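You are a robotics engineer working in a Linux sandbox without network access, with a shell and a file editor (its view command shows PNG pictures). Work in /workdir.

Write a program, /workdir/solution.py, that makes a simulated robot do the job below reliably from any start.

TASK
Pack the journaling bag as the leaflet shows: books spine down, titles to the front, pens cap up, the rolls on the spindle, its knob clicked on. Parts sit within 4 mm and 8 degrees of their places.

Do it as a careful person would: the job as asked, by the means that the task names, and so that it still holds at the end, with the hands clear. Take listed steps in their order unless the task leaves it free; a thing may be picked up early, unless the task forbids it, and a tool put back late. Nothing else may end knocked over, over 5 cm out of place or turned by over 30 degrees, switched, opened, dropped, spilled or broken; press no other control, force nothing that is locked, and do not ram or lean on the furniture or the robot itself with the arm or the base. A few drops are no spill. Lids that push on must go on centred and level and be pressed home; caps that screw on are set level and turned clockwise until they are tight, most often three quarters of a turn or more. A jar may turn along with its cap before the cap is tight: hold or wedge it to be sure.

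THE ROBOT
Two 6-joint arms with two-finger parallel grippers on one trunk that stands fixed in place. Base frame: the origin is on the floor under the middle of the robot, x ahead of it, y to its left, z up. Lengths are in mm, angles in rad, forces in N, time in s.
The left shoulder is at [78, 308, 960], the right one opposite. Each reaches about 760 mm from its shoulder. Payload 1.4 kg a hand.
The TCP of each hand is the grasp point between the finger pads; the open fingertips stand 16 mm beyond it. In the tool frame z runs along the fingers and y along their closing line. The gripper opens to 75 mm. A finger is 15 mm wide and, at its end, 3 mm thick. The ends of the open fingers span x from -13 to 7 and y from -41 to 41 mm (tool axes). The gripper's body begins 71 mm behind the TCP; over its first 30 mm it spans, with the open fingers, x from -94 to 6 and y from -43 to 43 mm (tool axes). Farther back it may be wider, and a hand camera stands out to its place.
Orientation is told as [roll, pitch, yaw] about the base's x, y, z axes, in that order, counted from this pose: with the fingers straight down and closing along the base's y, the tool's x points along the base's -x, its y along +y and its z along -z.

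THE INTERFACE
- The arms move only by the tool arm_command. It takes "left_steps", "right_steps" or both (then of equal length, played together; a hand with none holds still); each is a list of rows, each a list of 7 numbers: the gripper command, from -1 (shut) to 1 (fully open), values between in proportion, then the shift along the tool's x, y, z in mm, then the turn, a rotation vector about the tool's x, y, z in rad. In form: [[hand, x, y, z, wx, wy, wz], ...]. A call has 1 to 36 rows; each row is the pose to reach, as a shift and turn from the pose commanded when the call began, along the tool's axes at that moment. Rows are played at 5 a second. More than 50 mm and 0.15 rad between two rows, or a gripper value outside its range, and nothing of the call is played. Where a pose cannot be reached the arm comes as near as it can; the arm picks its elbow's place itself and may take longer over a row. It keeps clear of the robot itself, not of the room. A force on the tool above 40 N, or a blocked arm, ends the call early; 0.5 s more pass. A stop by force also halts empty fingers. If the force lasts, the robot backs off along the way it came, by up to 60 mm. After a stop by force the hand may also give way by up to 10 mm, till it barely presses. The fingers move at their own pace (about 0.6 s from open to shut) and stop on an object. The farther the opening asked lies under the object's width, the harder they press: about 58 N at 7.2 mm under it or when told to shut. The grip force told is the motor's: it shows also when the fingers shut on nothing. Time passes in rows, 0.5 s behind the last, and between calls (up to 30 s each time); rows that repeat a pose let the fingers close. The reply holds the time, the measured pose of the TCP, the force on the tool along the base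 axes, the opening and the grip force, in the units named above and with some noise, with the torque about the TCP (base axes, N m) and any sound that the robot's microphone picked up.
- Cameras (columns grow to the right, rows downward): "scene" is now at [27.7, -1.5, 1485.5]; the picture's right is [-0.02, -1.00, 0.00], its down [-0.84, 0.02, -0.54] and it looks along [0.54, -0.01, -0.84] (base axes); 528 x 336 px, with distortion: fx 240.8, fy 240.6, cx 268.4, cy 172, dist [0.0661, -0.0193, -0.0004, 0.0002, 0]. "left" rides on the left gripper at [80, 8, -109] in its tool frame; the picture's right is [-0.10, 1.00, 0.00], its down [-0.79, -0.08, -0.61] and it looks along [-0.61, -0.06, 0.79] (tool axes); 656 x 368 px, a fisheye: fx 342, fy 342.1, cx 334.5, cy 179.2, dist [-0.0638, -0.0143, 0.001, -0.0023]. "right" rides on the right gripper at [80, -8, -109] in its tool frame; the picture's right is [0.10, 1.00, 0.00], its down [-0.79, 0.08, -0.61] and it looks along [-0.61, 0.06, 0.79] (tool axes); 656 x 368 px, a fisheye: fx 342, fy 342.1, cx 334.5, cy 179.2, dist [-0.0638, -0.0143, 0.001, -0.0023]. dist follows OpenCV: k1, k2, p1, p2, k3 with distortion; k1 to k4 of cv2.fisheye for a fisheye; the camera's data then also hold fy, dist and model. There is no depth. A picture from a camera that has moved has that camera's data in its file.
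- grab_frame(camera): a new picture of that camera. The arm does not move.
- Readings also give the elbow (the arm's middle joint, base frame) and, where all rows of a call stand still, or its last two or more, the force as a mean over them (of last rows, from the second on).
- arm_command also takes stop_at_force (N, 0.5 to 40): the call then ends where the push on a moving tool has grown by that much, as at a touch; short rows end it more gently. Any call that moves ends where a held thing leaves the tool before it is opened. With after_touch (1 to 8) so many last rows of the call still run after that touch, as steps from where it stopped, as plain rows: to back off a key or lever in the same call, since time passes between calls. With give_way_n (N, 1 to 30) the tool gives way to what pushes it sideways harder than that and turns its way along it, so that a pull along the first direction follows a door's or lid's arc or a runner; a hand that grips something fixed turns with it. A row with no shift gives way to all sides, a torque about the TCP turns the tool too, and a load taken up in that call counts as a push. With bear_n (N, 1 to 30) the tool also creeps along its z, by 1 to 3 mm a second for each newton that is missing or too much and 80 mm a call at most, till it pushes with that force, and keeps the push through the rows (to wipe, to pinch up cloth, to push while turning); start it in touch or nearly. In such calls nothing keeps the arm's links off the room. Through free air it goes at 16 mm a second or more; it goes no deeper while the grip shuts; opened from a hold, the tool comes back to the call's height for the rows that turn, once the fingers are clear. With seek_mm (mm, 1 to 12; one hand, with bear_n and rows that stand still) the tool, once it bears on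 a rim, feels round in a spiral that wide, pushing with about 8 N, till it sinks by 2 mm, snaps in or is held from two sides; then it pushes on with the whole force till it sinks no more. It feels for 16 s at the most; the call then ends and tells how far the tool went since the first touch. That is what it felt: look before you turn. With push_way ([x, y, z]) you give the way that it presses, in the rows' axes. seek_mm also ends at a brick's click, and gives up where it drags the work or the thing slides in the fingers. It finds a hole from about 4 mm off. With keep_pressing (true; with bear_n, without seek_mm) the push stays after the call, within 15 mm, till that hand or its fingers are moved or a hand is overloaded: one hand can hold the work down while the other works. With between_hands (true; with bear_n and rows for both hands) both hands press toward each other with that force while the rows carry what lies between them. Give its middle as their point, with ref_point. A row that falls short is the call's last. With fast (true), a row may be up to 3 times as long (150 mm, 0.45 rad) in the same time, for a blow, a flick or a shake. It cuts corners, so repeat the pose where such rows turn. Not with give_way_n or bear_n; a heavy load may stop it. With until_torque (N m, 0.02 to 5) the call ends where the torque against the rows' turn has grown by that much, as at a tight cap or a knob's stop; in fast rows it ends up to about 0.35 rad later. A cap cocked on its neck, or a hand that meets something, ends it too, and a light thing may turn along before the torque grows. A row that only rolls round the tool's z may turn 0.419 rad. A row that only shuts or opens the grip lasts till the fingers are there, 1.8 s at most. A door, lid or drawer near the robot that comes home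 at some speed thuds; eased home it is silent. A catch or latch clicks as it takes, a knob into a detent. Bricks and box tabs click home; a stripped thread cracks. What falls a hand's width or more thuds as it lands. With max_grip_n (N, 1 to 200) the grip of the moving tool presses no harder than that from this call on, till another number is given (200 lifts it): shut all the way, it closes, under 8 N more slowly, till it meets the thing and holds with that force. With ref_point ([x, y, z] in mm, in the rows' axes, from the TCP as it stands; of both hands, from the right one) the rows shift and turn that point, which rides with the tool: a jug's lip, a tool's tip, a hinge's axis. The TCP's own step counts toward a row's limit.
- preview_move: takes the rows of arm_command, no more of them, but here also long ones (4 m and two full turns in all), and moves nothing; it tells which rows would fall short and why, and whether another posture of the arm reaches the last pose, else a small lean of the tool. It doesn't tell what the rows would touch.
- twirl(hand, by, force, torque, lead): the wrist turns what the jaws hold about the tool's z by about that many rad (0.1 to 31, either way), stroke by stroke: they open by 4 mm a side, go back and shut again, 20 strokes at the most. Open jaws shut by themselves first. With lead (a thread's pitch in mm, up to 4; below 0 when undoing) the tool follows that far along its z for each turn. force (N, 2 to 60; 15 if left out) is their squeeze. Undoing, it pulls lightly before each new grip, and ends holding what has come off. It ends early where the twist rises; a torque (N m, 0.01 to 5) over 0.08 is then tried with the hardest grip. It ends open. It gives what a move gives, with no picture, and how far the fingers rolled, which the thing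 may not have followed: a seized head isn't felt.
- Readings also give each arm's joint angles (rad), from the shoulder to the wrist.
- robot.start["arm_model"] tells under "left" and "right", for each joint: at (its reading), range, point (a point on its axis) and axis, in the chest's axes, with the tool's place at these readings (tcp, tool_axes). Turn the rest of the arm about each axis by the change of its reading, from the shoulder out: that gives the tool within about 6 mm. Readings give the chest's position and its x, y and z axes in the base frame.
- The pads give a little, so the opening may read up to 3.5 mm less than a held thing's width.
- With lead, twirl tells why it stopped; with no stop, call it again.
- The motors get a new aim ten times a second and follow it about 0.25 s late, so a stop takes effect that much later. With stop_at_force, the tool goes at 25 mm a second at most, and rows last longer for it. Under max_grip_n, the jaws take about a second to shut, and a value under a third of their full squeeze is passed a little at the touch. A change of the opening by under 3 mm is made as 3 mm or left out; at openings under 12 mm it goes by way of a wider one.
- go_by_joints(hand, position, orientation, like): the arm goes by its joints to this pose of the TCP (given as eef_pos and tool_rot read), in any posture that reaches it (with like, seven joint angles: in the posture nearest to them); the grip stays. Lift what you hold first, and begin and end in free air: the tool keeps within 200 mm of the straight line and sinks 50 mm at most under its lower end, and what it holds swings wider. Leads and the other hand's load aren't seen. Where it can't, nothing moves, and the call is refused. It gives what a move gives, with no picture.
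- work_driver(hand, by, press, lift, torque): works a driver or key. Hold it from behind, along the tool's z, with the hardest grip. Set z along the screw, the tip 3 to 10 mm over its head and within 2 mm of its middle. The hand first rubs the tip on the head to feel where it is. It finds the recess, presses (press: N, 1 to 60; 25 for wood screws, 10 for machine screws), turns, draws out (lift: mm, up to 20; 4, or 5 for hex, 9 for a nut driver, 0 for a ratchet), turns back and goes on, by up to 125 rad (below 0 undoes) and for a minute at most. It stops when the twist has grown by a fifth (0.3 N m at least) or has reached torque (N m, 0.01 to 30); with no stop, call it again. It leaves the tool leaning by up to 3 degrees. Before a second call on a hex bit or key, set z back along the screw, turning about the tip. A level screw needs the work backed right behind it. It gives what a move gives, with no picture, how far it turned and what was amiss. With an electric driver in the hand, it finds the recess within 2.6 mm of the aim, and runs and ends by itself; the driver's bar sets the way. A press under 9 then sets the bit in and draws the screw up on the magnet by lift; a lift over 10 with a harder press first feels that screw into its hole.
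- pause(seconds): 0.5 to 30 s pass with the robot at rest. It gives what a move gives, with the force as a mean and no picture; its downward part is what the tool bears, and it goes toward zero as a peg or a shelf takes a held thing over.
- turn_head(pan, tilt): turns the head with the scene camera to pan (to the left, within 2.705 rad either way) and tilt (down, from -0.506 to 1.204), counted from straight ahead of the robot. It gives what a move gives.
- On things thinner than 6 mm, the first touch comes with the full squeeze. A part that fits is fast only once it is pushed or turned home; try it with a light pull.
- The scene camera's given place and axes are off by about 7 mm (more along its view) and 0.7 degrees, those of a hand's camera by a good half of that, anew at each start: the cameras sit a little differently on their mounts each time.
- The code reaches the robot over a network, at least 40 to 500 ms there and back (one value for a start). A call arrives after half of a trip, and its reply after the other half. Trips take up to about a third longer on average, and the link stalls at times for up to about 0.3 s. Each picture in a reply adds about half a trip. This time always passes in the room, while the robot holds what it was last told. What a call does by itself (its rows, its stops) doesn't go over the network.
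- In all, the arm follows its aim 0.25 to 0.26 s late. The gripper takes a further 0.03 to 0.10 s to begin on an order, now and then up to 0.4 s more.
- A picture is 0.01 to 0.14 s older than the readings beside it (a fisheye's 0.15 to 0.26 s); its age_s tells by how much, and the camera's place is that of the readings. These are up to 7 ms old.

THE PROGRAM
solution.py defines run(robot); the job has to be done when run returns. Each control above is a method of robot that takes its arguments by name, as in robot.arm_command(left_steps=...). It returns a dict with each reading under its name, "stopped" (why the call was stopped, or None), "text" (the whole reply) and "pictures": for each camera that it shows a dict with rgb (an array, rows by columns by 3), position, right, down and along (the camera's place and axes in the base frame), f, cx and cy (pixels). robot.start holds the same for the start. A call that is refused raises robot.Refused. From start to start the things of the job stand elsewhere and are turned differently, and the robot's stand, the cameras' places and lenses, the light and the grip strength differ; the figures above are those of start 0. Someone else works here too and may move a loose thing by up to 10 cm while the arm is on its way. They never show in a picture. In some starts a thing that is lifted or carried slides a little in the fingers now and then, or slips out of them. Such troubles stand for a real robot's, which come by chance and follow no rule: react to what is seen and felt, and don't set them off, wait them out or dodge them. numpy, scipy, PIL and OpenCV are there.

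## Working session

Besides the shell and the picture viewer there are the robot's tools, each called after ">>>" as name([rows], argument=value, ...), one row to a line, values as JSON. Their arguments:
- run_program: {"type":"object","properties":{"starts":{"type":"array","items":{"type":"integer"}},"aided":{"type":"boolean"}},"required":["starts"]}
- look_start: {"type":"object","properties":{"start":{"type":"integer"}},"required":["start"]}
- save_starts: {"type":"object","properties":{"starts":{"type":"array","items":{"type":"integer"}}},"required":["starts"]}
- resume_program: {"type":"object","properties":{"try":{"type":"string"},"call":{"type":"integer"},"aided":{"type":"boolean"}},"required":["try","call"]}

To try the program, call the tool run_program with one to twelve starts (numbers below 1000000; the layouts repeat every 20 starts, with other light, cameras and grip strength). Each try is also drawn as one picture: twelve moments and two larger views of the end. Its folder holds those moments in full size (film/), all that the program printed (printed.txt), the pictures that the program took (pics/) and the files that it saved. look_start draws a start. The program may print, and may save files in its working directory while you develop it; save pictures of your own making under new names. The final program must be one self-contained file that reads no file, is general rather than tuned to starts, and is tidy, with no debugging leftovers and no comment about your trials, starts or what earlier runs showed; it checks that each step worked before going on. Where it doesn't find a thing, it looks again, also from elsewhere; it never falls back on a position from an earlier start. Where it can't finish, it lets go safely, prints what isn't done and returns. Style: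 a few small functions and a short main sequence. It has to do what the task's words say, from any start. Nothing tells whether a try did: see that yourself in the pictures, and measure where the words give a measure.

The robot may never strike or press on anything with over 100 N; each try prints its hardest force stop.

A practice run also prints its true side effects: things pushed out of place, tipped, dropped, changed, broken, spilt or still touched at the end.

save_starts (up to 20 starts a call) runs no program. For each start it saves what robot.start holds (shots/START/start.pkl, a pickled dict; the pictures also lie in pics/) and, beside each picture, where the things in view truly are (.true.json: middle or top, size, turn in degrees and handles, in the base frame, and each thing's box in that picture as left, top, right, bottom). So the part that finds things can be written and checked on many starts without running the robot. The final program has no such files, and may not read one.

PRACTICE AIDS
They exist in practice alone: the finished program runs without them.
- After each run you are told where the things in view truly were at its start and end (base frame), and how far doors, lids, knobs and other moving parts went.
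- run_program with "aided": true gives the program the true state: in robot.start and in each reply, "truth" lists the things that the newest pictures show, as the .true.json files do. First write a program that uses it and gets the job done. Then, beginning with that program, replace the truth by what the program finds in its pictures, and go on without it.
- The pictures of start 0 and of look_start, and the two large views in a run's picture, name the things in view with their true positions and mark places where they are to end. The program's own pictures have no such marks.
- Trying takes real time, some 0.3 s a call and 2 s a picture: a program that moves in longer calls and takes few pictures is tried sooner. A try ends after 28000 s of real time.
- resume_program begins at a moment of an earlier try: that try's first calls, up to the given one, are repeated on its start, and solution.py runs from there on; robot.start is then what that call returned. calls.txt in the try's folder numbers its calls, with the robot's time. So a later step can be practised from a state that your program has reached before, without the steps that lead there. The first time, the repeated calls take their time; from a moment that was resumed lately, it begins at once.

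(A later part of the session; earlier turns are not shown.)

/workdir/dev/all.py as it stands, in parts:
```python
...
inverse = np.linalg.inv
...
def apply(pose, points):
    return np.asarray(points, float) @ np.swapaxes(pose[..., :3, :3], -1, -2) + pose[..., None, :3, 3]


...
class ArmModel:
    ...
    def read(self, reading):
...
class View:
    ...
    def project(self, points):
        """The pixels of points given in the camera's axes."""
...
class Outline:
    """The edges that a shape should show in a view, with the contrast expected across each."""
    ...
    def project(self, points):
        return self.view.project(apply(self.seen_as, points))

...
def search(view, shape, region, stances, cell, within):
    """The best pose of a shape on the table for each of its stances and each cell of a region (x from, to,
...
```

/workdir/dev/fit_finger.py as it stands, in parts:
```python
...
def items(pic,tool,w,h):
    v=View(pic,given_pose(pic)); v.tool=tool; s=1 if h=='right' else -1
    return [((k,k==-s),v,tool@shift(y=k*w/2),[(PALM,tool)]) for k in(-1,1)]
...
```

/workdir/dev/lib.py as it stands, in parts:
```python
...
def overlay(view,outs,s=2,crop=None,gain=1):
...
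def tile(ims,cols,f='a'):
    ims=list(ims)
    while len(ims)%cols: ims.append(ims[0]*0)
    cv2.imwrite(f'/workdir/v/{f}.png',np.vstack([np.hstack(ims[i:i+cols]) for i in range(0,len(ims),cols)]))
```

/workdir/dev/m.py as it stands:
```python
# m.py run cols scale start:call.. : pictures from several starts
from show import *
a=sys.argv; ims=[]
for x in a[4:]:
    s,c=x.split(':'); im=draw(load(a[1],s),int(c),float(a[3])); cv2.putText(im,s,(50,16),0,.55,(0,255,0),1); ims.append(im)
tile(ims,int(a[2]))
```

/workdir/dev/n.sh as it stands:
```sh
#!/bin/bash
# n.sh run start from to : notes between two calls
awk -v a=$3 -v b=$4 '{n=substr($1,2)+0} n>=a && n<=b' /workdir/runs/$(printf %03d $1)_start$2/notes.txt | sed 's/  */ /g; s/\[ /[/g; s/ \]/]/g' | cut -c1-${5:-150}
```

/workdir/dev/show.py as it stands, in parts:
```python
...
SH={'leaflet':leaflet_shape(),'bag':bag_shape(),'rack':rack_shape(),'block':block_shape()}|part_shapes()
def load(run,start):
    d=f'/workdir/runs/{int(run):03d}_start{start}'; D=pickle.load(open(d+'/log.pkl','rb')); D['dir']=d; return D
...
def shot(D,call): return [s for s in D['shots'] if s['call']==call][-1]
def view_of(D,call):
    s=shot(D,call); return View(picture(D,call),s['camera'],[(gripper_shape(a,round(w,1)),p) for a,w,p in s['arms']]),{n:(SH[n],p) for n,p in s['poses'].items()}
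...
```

```bash
cd /workdir/dev; export OMP_NUM_THREADS=1 OPENBLAS_NUM_THREADS=1; ./n.sh 19 54 96 105 200 | sed 's/\(block\|rack\|leafle\):[^ ]* *//g' | cut -c1-110; rm -f ../v/a.png; python m.py 19 3 0.8 54:105 54:107 54:114 53:210 53:212 53:214
```

```text
[96] look l bag:0.57/1769/0.8 sketch:0.37/894/1.4 correc:0.49/216/0.4
[96] PACKED sketchbook [0.2 0.3 -0.1] [-0.2 -0.]
[96] ===== travel journal
[96] PLAN travel journal left 3.7 w16 [-5.7 0. 111.7] [0.7 0. -0.7] bag [-45. 57.3]
[98] look l bag:0.44/911/2.9 travel:0.50/742/0.5 correc:0.30>0.43/148/4.5
[100] look l bag:0.30>0.39/393/1.9 travel:0.47/477/1.1 correc:0.44/156/0.7
[103] look l bag:0.41/543/0.9 travel:0.48/446/1.7 correc:0.47/156/0.6
[103] taken 15.7 [0.6 0. -0.9 0. 0.1 0.1]
[103] insertion cost 1.6 gap 16
[105] look l bag:0.51/467/1.6 travel:0.47>0.52/535/2.4 
```

View /workdir/v/a.png

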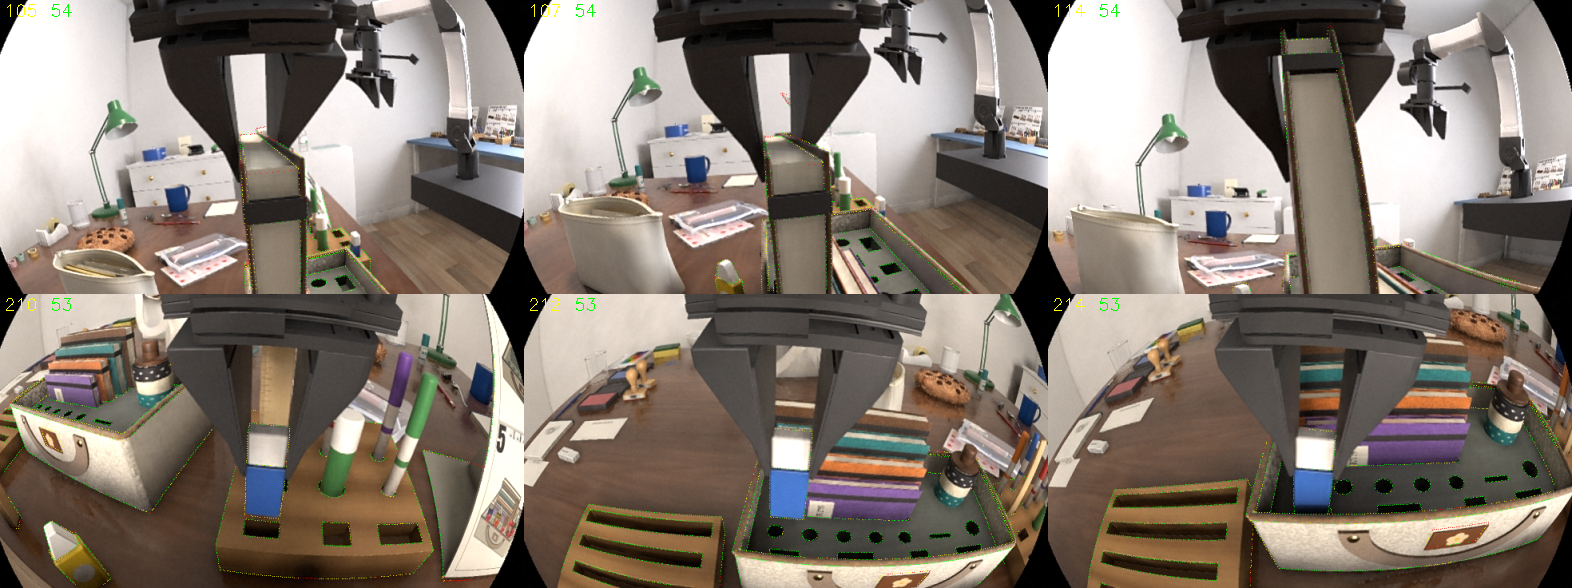

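```bash
cd /workdir/dev; export OMP_NUM_THREADS=1 OPENBLAS_NUM_THREADS=1; cat > s39.py <<'E'
from show import *
import re
ims=[]
for st in (53,51,56):
    D=load(19,st); L=open(D['dir']+'/notes.txt').read(); c=int(re.search(r'PLAN eraser.*?\[(\d+)\] taken',L,re.S)[1])
    v0,sc0=view_of(D,c-3); v,sc=view_of(D,c); a0=shot(D,c-3)['arms'][1][2]; a=shot(D,c)['arms'][1][2]
    loc=inverse(a0)@sc0['eraser'][1]; loc[1,3]=0
    for vv,P,S in ((v0,sc0['eraser'][1],sc0),(v,a@loc,sc)):
        o=[Outline(vv,SH['eraser'],P,[x for k,x in S.items() if k!='eraser'],300)]; at=vv.project(apply(inverse(vv.pose)@P,[(0,0,38)]))[0]
        ims.append(np.ascontiguousarray(overlay(vv,o,3.4,(at,140),1.4))[:,105:-105])
tile(ims,6)
E
rm -f ../v/a.png; python s39.py
```

```text
(no output)
```

View /workdir/v/a.png

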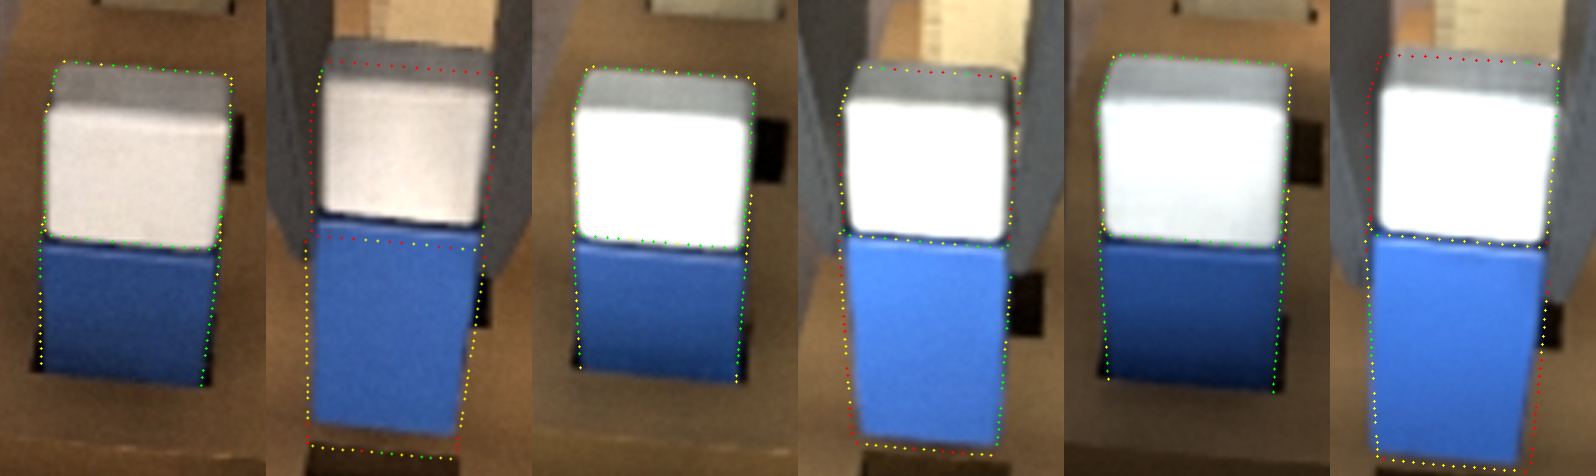

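```bash
cd /workdir; wc -l src/*.py; cat src/p1_geometry.py src/p2_solids.py src/p3_things.py
```

```text
  120 src/p1_geometry.py
  129 src/p2_solids.py
  139 src/p3_things.py
  152 src/p4_belief.py
  297 src/p5_vision.py
  132 src/p6_arms.py
  239 src/p7_paths.py
  272 src/p8_room.py
  302 src/p9_job.py
 1782 total
"""Pack the journaling bag as its leaflet shows.

Every thing is a small model of convex solids. The models' outlines are fitted to the camera
pictures, and one Kalman filter keeps the places of the things together with the errors of the
arms and cameras. Each part is looked at, gripped, measured in the hand, set into its place and
looked at again. Lengths are in mm, angles in rad; poses are 4 x 4 matrices.
"""
import contextlib
import functools
import itertools
from dataclasses import dataclass

import cv2
import numpy as np
from scipy import ndimage
from scipy.linalg import eigvalsh
from scipy.spatial import ConvexHull
from scipy.spatial.transform import Rotation

TABLE_Z = 750.0
DOWN = np.diag([-1.0, 1.0, -1.0, 1.0])      # the tool's axes with the fingers straight down
inverse = np.linalg.inv


# ---------------------------------------------------------------- poses and kinematics

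def shift(x=0.0, y=0.0, z=0.0):
    x, y, z = np.broadcast_arrays(x, y, z)
    pose = np.tile(np.eye(4), x.shape + (1, 1))
    pose[..., :3, 3] = np.stack([x, y, z], -1)
    return pose


def spin(axis, angle):
    """The turn about the x (0), y (1) or z (2) axis."""
    angle = np.asarray(angle, float)
    pose = np.tile(np.eye(4), angle.shape + (1, 1))
    i, j = (axis + 1) % 3, (axis + 2) % 3
    pose[..., i, i] = pose[..., j, j] = np.cos(angle)
    pose[..., j, i], pose[..., i, j] = np.sin(angle), -np.sin(angle)
    return pose


def pose_of(step):
    """The pose for a shift and a rotation vector, six numbers."""
    step = np.asarray(step, float)
    pose = shift(step[..., 0], step[..., 1], step[..., 2])
    pose[..., :3, :3] = Rotation.from_rotvec(step[..., 3:]).as_matrix()
    return pose


def step_of(pose):
    return np.concatenate([pose[..., :3, 3], Rotation.from_matrix(pose[..., :3, :3]).as_rotvec()], -1)


def apply(pose, points):
    return np.asarray(points, float) @ np.swapaxes(pose[..., :3, :3], -1, -2) + pose[..., None, :3, 3]


def skew(v):
    return np.cross(np.eye(3), np.asarray(v)[..., None, :])


def adjoint(pose):
    """Carries a small step in the pose's own frame over into the frame it is given in."""
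    turn = pose[:3, :3]
    return np.block([[turn, skew(pose[:3, 3]) @ turn], [np.zeros((3, 3)), turn]])


def unit(v):
    return v / (np.linalg.norm(v, axis=-1, keepdims=True) + 1e-12)


def heading(pose):
    return np.arctan2(pose[..., 1, 0], pose[..., 0, 0])


def on_table(x, y, yaw):
    return shift(x, y, TABLE_Z) @ spin(2, yaw)


SHOULDER, UPPER_ARM, FOREARM, WRIST = 20.0, 264.0, (245.0, 60.0), 74.0
WRIST_IN_TOOL = np.array([-44.0, 0.0, -166.3])


def arm_base(side):
    return shift(60.0, -300.0 * side, 960.0)


def link_frames(side, q):
    """Shoulder, elbow, wrist and tool frames for six joint angles; side is 1 for the right arm."""
    q = np.moveaxis(np.asarray(q, float), -1, 0)
    shoulder = arm_base(side) @ spin(2, side * q[0]) @ shift(SHOULDER) @ spin(1, q[1])
    elbow = shoulder @ shift(z=UPPER_ARM) @ spin(1, q[2] - np.pi / 2)
    wrist = elbow @ shift(FOREARM[0], 0, FOREARM[1]) @ spin(1, q[3] - np.pi / 2)
    tool = (wrist @ shift(z=-WRIST) @ spin(0, side * (np.pi / 2 - q[4])) @ spin(2, -side * q[5])
            @ DOWN @ shift(*-WRIST_IN_TOOL))
    return shoulder, elbow, wrist, tool


def forward(side, q):
    return link_frames(side, q)[-1]


def backward(side, tool):
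    """The joint angles, elbow up, for a tool pose; the elbow is straight where it is out of reach."""
    tool = inverse(arm_base(side)) @ tool
    wrist = apply(tool, [WRIST_IN_TOOL])[..., 0, :]
    azimuth = np.arctan2(wrist[..., 1], wrist[..., 0])
    turn = spin(2, -azimuth) @ tool @ DOWN
    pitch = np.arctan2(turn[..., 0, 2], turn[..., 2, 2])
    out = np.hypot(wrist[..., 0], wrist[..., 1]) - SHOULDER + WRIST * np.sin(pitch)
    up = wrist[..., 2] + WRIST * np.cos(pitch)
    fore = np.hypot(*FOREARM)
    bend = np.arccos(np.clip((out ** 2 + up ** 2 - UPPER_ARM ** 2 - fore ** 2) / (2 * UPPER_ARM * fore), -1, 1))
    shoulder = np.arctan2(out, up) - np.arctan2(fore * np.sin(bend), UPPER_ARM + fore * np.cos(bend))
    elbow = bend + np.arctan2(FOREARM[1], FOREARM[0])
    return np.stack([side * azimuth, shoulder, elbow, pitch - shoulder - elbow + np.pi,
                     np.pi / 2 + side * np.arcsin(np.clip(turn[..., 1, 2], -1, 1)),
                     -side * np.arctan2(turn[..., 1, 0], turn[..., 1, 1])], -1)


# ---------------------------------------------------------------- solids and shapes

FAR = 3000.0


def box(length, width, low, high, x=0.0, y=0.0):
    return np.array(list(itertools.product((x - length / 2, x + length / 2), (y - width / 2, y + width / 2),
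                                           (low, high))))


def drum(diameter, low, high, x=0.0, y=0.0):
    angle = np.linspace(0, 2 * np.pi, 24, endpoint=False)
    ring = np.c_[np.cos(angle), np.sin(angle)] * diameter * 0.503 + (x, y)
    return np.vstack([np.c_[ring, np.full(24, z)] for z in (low, high)])


def hull(*corner_sets):
    return np.vstack(corner_sets)


class Solid:
    """A convex body of one colour, less the convex holes that are cut out of it."""

    def __init__(self, corners, colour, *holes):
        self.colour, self.holes = np.array(colour, float), holes
        body = ConvexHull(corners)
        self.corners, self.triangles = body.points[body.vertices], body.points[body.simplices]
        self.low, self.high, self.round = corners.min(0), corners.max(0), len(self.corners) > 24
        self.centre = (self.low + self.high) / 2
        self.radius = np.linalg.norm(corners - self.centre, axis=1).max()
        self.planes, face = np.unique(body.equations.round(5) + 0.0, axis=0, return_inverse=True)
        face = face.ravel()
        i, k = np.nonzero(face[:, None] < face[body.neighbors])
        start, end = self.triangles[i, (k + 1) % 3], self.triangles[i, (k + 2) % 3]
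        counts = np.ceil(np.linalg.norm(end - start, axis=1) / 1.5).astype(int)
        edge = np.repeat(np.arange(len(i)), counts)
        share = np.concatenate([(np.arange(n) + 0.5) / n for n in counts])[:, None]
        run = (end - start)[edge]
        sides = self.planes[face[i], :3], self.planes[face[body.neighbors[i, k]], :3]
        # Each row: a point on an edge, the piece of edge it stands for, the normals of the two faces.
        self.edges = np.stack([start[edge] + share * run, run / counts[edge, None], sides[0][edge], sides[1][edge]], 1)

    def span(self, eye, rays):
        """Where rays enter and leave the body, and the normals of the faces there."""
        slope = rays @ self.planes[:, :3].T + 1e-12
        reach = -(self.planes @ np.append(eye, 1)) / slope
        enter, leave = np.where(slope < 0, reach, 0), np.where(slope > 0, reach, np.inf)
        return enter.max(1), leave.min(1), self.planes[enter.argmax(1), :3], self.planes[leave.argmin(1), :3]

    def cast(self, eye, rays):
        """Distance, colour and normal of what the rays hit."""
        depth, leave, normal, _ = self.span(eye, rays)
        colour = np.tile(self.colour, (len(rays), 1))
        for hole in self.holes:
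            near = np.flatnonzero(toward(hole, eye, rays))
            first, last, _, wall = hole.span(eye, rays[near])
            inside = (first <= depth[near]) & (depth[near] < last)
            near = near[inside]
            depth[near], colour[near], normal[near] = last[inside], hole.colour, -wall[inside]
        return np.where(depth < leave, depth, np.inf), colour, normal

    def moved(self, pose):
        return Solid(apply(pose, self.corners), self.colour, *[hole.moved(pose) for hole in self.holes])

    def outside(self, points):
        """How far points lie outside the body; less than zero within it."""
        return (points @ self.planes[:, :3].T + self.planes[:, 3]).max(1)

    def skin(self, gap):
        """Points all over the surface, about `gap` apart."""
        points = []
        for a, b, c in self.triangles:
            n = int(np.linalg.norm([a - b, b - c, c - a], axis=1).max() / gap * 1.5) + 1
            i, j = np.triu_indices(n + 1)
            points.append(a + np.outer(i, b - a) / n + np.outer(n - j, c - a) / n)
        points = np.vstack(points)
        points = points[np.unique((points / gap).round(), axis=0, return_index=True)[1]]
        for hole in self.holes:
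            points = points[hole.outside(points) > 0]
        return points


def toward(body, eye, rays):
    """Which rays pass through the sphere round a solid or shape."""
    offset = body.centre - eye
    room = offset @ offset - body.radius ** 2
    return rays @ offset > (np.sqrt(room) if room > 0 else -np.inf)


class Shape:
    """A set of solids in one frame."""

    def __init__(self, *solids):
        self.solids = solids
        corners = np.vstack([solid.corners for solid in solids])
        self.low, self.high, self.round = corners.min(0), corners.max(0), all(solid.round for solid in solids)
        self.centre = (self.low + self.high) / 2
        self.radius = np.linalg.norm(corners - self.centre, axis=1).max()
        mouths = [hole.edges[hole.edges[:, 0, 2] > hole.corners[:, 2].max() - 1e-3] for solid in solids for hole in solid.holes]
        self.edges = np.vstack([solid.edges for solid in solids] + mouths)
        self.mouth = np.arange(len(self.edges)) >= len(self.edges) - sum(map(len, mouths))

    def skin(self):
        return np.vstack([solid.skin(2.5) for solid in self.solids])

    def contours(self, eye):
        """The edges that may show from a place: the solids' outlines and the mouths of their holes."""
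        facing = np.einsum('nij,nj->ni', self.edges[:, 2:], eye - self.edges[:, 0]) > 0
        return self.edges[(facing[:, 0] != facing[:, 1]) | self.mouth, :2]


def cast(scene, eye, rays):
    """Distance and colour of what rays hit first: the table, or one of the scene's shapes at their poses."""
    depth = np.minimum((TABLE_Z - 2 - eye[2]) / np.minimum(rays[:, 2], -1e-6), FAR)
    colour = np.tile(TABLE_COLOUR, (len(rays), 1))
    for shape, pose in scene:
        own_eye, own_rays = (eye - pose[:3, 3]) @ pose[:3, :3], rays @ pose[:3, :3]
        passing = np.flatnonzero(toward(shape, own_eye, own_rays))
        for solid in shape.solids if len(passing) else ():
            near = passing[toward(solid, own_eye, own_rays[passing])]
            if len(near):
                distance, paint, normal = solid.cast(own_eye, own_rays[near])
                hit = distance < depth[near]
                light = 0.58 + 0.42 * np.maximum(normal[hit] @ pose[2, :3], 0)
                depth[near[hit]], colour[near[hit]] = distance[hit], paint[hit] * light[:, None]
    return depth, colour


# ---------------------------------------------------------------- what the things look like

TABLE_COLOUR = np.array([98.0, 78.0, 67.0])
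WHITE, CREAM, WOOD, LEATHER = (238, 234, 230), (228, 218, 200), (160, 118, 76), (142, 118, 94)
FELT, CANVAS, SHADE, STEEL = (98, 102, 96), (210, 202, 192), (42, 42, 40), (76, 78, 84)
DECK_Z, RIM_Z, RACK_Z, BLOCK_Z = 55.0, 83.3, 28.0, 36.0      # heights; the deck is the top of the bag's insert
SPINDLE = (85.0, 32.0)
# Cuts through a finger: z, x of its far edge, y of its inner and outer face.
FINGER = [(16, -6, 0.3, 3.3), (-9, -25, 0.3, 7.4), (-50, -64, 3.6, 24), (-63, -64, 4.6, 24)]

# name: length, thickness, height, colour, y of its slot in the bag, y of its slot in the rack
BOOKS = {'ticket album': (125, 10, 80, (140, 105, 165), -0.8, -57), 'pocket diary': (140, 12, 92, (205, 115, 65), 16.7, -19),
         'sketchbook': (148, 14, 105, (45, 120, 120), 36.0, 19), 'travel journal': (160, 16, 120, (100, 75, 65), 57.3, 57)}
ROLLS = {'teal roll': (60, 125, 128), 'cream roll': (204, 196, 178), 'black roll': (62, 60, 61)}
# name: colour, place in the block; in the bag they stand in this order from the left
PENS = {'red pen': ((185, 62, 58), (0, 23)), 'orange pen': ((198, 112, 50), (-52, 69)), 'green pen': ((85, 145, 88), (52, -23)),
        'blue pen': ((58, 92, 168), (0, 69)), 'purple pen': ((118, 77, 155), (52, 23))}
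# The bag's holes. name: x, y, depth, and the diameter or the length and width
HOLES = {**{name: (-45, book[4], 40, book[0] + 3, book[1] + 2) for name, book in BOOKS.items()},
         'eraser': (-99.8, -53.8, 22, 24, 13.8), 'correction roller': (-40, -53.8, 22, 31.8, 17.8),
         'peg stamp': (22, -53.8, 22, 19.7, 19.7), 'ink pad': (85.8, -53.8, 18, 37.8, 18.7),
         'paste stick': (101.8, -20.9, 35, 21.3), 'ruler': (52, -27.9, 45, 27.5, 5.1),
         **{name: (-110 + 30 * i, -27.9, 45, 13.5) for i, name in enumerate(PENS)}}

# The leaflet's board and foot, from their left front corner: pose, size and colour
LEAFLET = [(shift(z=1) @ spin(0, -np.pi / 6), (424, 3, 305), (300, 300, 288)), (np.eye(4), (424, 195, 2), (175, 172, 161))]


def leaflet_shape():
    return Shape(*[Solid(apply(pose, box(x, y, 0, z, x / 2, y / 2)), colour) for pose, (x, y, z), colour in LEAFLET])


def bag_shape():
    holes = [Solid((drum if len(size) == 1 else box)(*size, DECK_Z - depth, DECK_Z + 0.01, x, y), SHADE)
             for x, y, depth, *size in HOLES.values()]
    rim = [apply(shift(x, y, RIM_Z) @ spin(axis, np.pi / 2), drum(5.2, -half, half))
           for x, y, axis, half in ((0, -72.5, 1, 132), (0, 72.5, 1, 132), (-132.5, 0, 0, 72), (132.5, 0, 0, 72))]
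    return Shape(Solid(box(266, 146.4, 0, RIM_Z), CANVAS, Solid(box(261.2, 141, 3, RIM_Z + 0.01), CANVAS)),
                 Solid(box(261.2, 141, 3, DECK_Z), FELT, *holes), *[Solid(rod, LEATHER) for rod in rim],
                 Solid(hull(drum(27.6, DECK_Z, 98.3, *SPINDLE), drum(22.5, 98.3, 101, *SPINDLE)), (210, 165, 118)),
                 Solid(hull(drum(7.8, 101, 109.5, *SPINDLE), drum(5.5, 109.5, 111, *SPINDLE)), (210, 165, 118)),
                 Solid(box(44, 0.6, 40, 66, 0, -73.5), (125, 62, 32)))


def rack_shape():
    slots = [Solid(box(length + 4, width + 3, 6, RACK_Z + 0.01, 0, y), (50, 38, 25)) for length, width, _, _, _, y in BOOKS.values()]
    return Shape(Solid(box(180, 150, 0, RACK_Z), WOOD, *slots))


def block_shape():
    pockets = [drum(14.7, 6, BLOCK_Z + 0.01, *at) for _, at in PENS.values()] + [drum(22.3, 18, BLOCK_Z + 0.01, 0, -23)]
    pockets += [box(length, width, 18, BLOCK_Z + 0.01, x, y) for length, width, x, y in (
        (28, 6, -52, 23), (24, 14, -52, -69), (32, 18, -52, -23), (20, 20, 0, -69), (38, 19, 52, -69))]
    return Shape(Solid(box(160, 175, 0, BLOCK_Z), WOOD, *[Solid(pocket, (70, 55, 40)) for pocket in pockets]))


def book_shape(length, width, height, colour):
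    covers = [Solid(box(length, 1, 0, height, 0, side * (width - 1.6) / 2), colour) for side in (-1, 1)]
    pages = [Solid(box(length - 4.5, width - 2.6, low, high), CREAM) for low, high in ((2, height - 3.3), (height - 3.3, height - 3))]
    return Shape(*covers, *pages, Solid(box(length, width - 2.6, 0, 2), colour),
                 Solid(box(length + 0.4, width, height - 16, height - 11), (55, 52, 50)),
                 Solid(box(22, 0.3, height * 0.2, height * 0.76, -length * 0.22, 0.3 - width / 2), CREAM))


def roll_shape(colour):
    core = colour if sum(colour) > 400 else (190, 182, 170)
    return Shape(Solid(drum(41.2, 0, 14.7), colour, Solid(drum(33, -0.01, 14.71), core)),
                 Solid(drum(33, 0, 14.7), core, Solid(drum(30, -0.01, 14.71), (170, 162, 156))))


def pen_shape(colour):
    return Shape(Solid(drum(12, 0, 88), WHITE), Solid(drum(12.2, 61, 67), colour),
                 Solid(hull(drum(12.7, 88, 133), drum(9.5, 133, 135)), colour))


@functools.cache
def lit_knob_shape():
    """The knob as it looks from afar, where no hand shades it."""
    return Shape(Solid(drum(36, 0, 3.2), (110, 87, 75)), Solid(drum(36, 3.2, 3.5), (98, 80, 69)), Solid(drum(15.6, 3.5, 20.5), (115, 89, 72)),
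                 Solid(hull(drum(15.6, 20.5, 20.6), drum(13.6, 21.9, 22)), (142, 113, 97)))


@functools.lru_cache(maxsize=8)
def gripper_shape(side, opening):
    """The fingers and the palm in the tool's axes; side is 1 for the right hand."""
    solids = [Solid(box(100, 100, -101, -70, -44), STEEL), Solid(box(86, 59, -70, -63, -37, -side * (opening / 2 - 5.5)), STEEL)]
    for way in (-1, 1):
        cuts = [[(x, way * (y + opening / 2), z) for x in (6, far) for y in faces] for z, far, *faces in FINGER]
        solids += [Solid(hull(lower, upper), STEEL) for lower, upper in zip(cuts, cuts[1:])]
    return Shape(*solids)


def part_shapes():
    shapes = {name: book_shape(*book[:4]) for name, book in BOOKS.items()}
    shapes.update({name: roll_shape(colour) for name, colour in ROLLS.items()})
    shapes.update({name: pen_shape(colour) for name, (colour, _) in PENS.items()})
    return shapes | {
        'knob': Shape(Solid(drum(36.2, 0, 3.2), (100, 80, 68)), Solid(drum(36.2, 3.2, 3.5), (84, 70, 62)),
                      Solid(hull(drum(16.7, 3.5, 10), drum(16.2, 19.5, 19.6), drum(13.8, 20.7, 20.8)), (92, 74, 64))),
        'paste stick': Shape(Solid(drum(20, 0, 12.4), WHITE), Solid(drum(19.2, 12.4, 60.2), (88, 128, 66)),
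                             Solid(hull(drum(19.7, 60.2, 84), drum(18, 84, 85)), WHITE)),
        'eraser': Shape(Solid(box(21.6, 11.6, 0, 42), (58, 78, 130)), Solid(box(20.4, 10.8, 42, 60), WHITE)),
        'correction roller': Shape(Solid(box(29, 15, 0, 51), (185, 145, 40)),
                                   Solid(hull(box(25, 11.5, 51, 52), box(8, 11.5, 71, 72)), WHITE)),
        'peg stamp': Shape(Solid(box(18, 18, 0, 59.5), (175, 135, 95)), Solid(box(18, 18, 59.5, 60), (230, 195, 155)),
                           Solid(drum(12, 60, 60.6), (165, 85, 65))),
        'ink pad': Shape(Solid(box(35.4, 16.4, 0, 54), (180, 56, 50)), Solid(box(26, 16.8, 23, 46), WHITE)),
        'ruler': Shape(Solid(box(25.6, 3.6, 0, 150), (255, 245, 200)))}


@dataclass
class Place:
    """Where a part goes in a carrier, how deep it goes in there, and in how many turns it looks the same."""
    carrier: str
    pose: np.ndarray
    depth: float
    turns: int


@functools.cache
def places():
    """The parts' places, in the order of the leaflet's steps."""
    alike = dict.fromkeys([*PENS, 'paste stick'], 24) | {'correction roller': 2, 'ink pad': 2, 'peg stamp': 4}
    sunk = [(name, Place('bag', shift(x, y, DECK_Z - depth), depth, alike.get(name, 1))) for name, (x, y, depth, *_) in HOLES.items()]
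    stacked = [(name, Place('bag', shift(*SPINDLE, DECK_Z + 15 * i), 45 - 15 * i, 24)) for i, name in enumerate(ROLLS)]
    return dict(sunk[:len(BOOKS)] + stacked + [('knob', Place('bag', shift(*SPINDLE, 101), 10, 24))] + sunk[len(BOOKS):])


@functools.cache
def homes():
    """Where the parts that come in the rack or the block stand in it."""
    spots = {name: ('rack', 0, book[5], RACK_Z, 22) for name, book in BOOKS.items()}
    spots |= {name: ('block', *at, BLOCK_Z, 30) for name, (_, at) in PENS.items()}
    spots |= {'ruler': ('block', -52, 23, BLOCK_Z, 30), 'paste stick': ('block', 0, -23, BLOCK_Z, 18),
              'eraser': ('block', -52, -69, BLOCK_Z, 18)}
    return {name: Place(carrier, shift(x, y, top - depth), depth, places()[name].turns)
            for name, (carrier, x, y, top, depth) in spots.items()}
```

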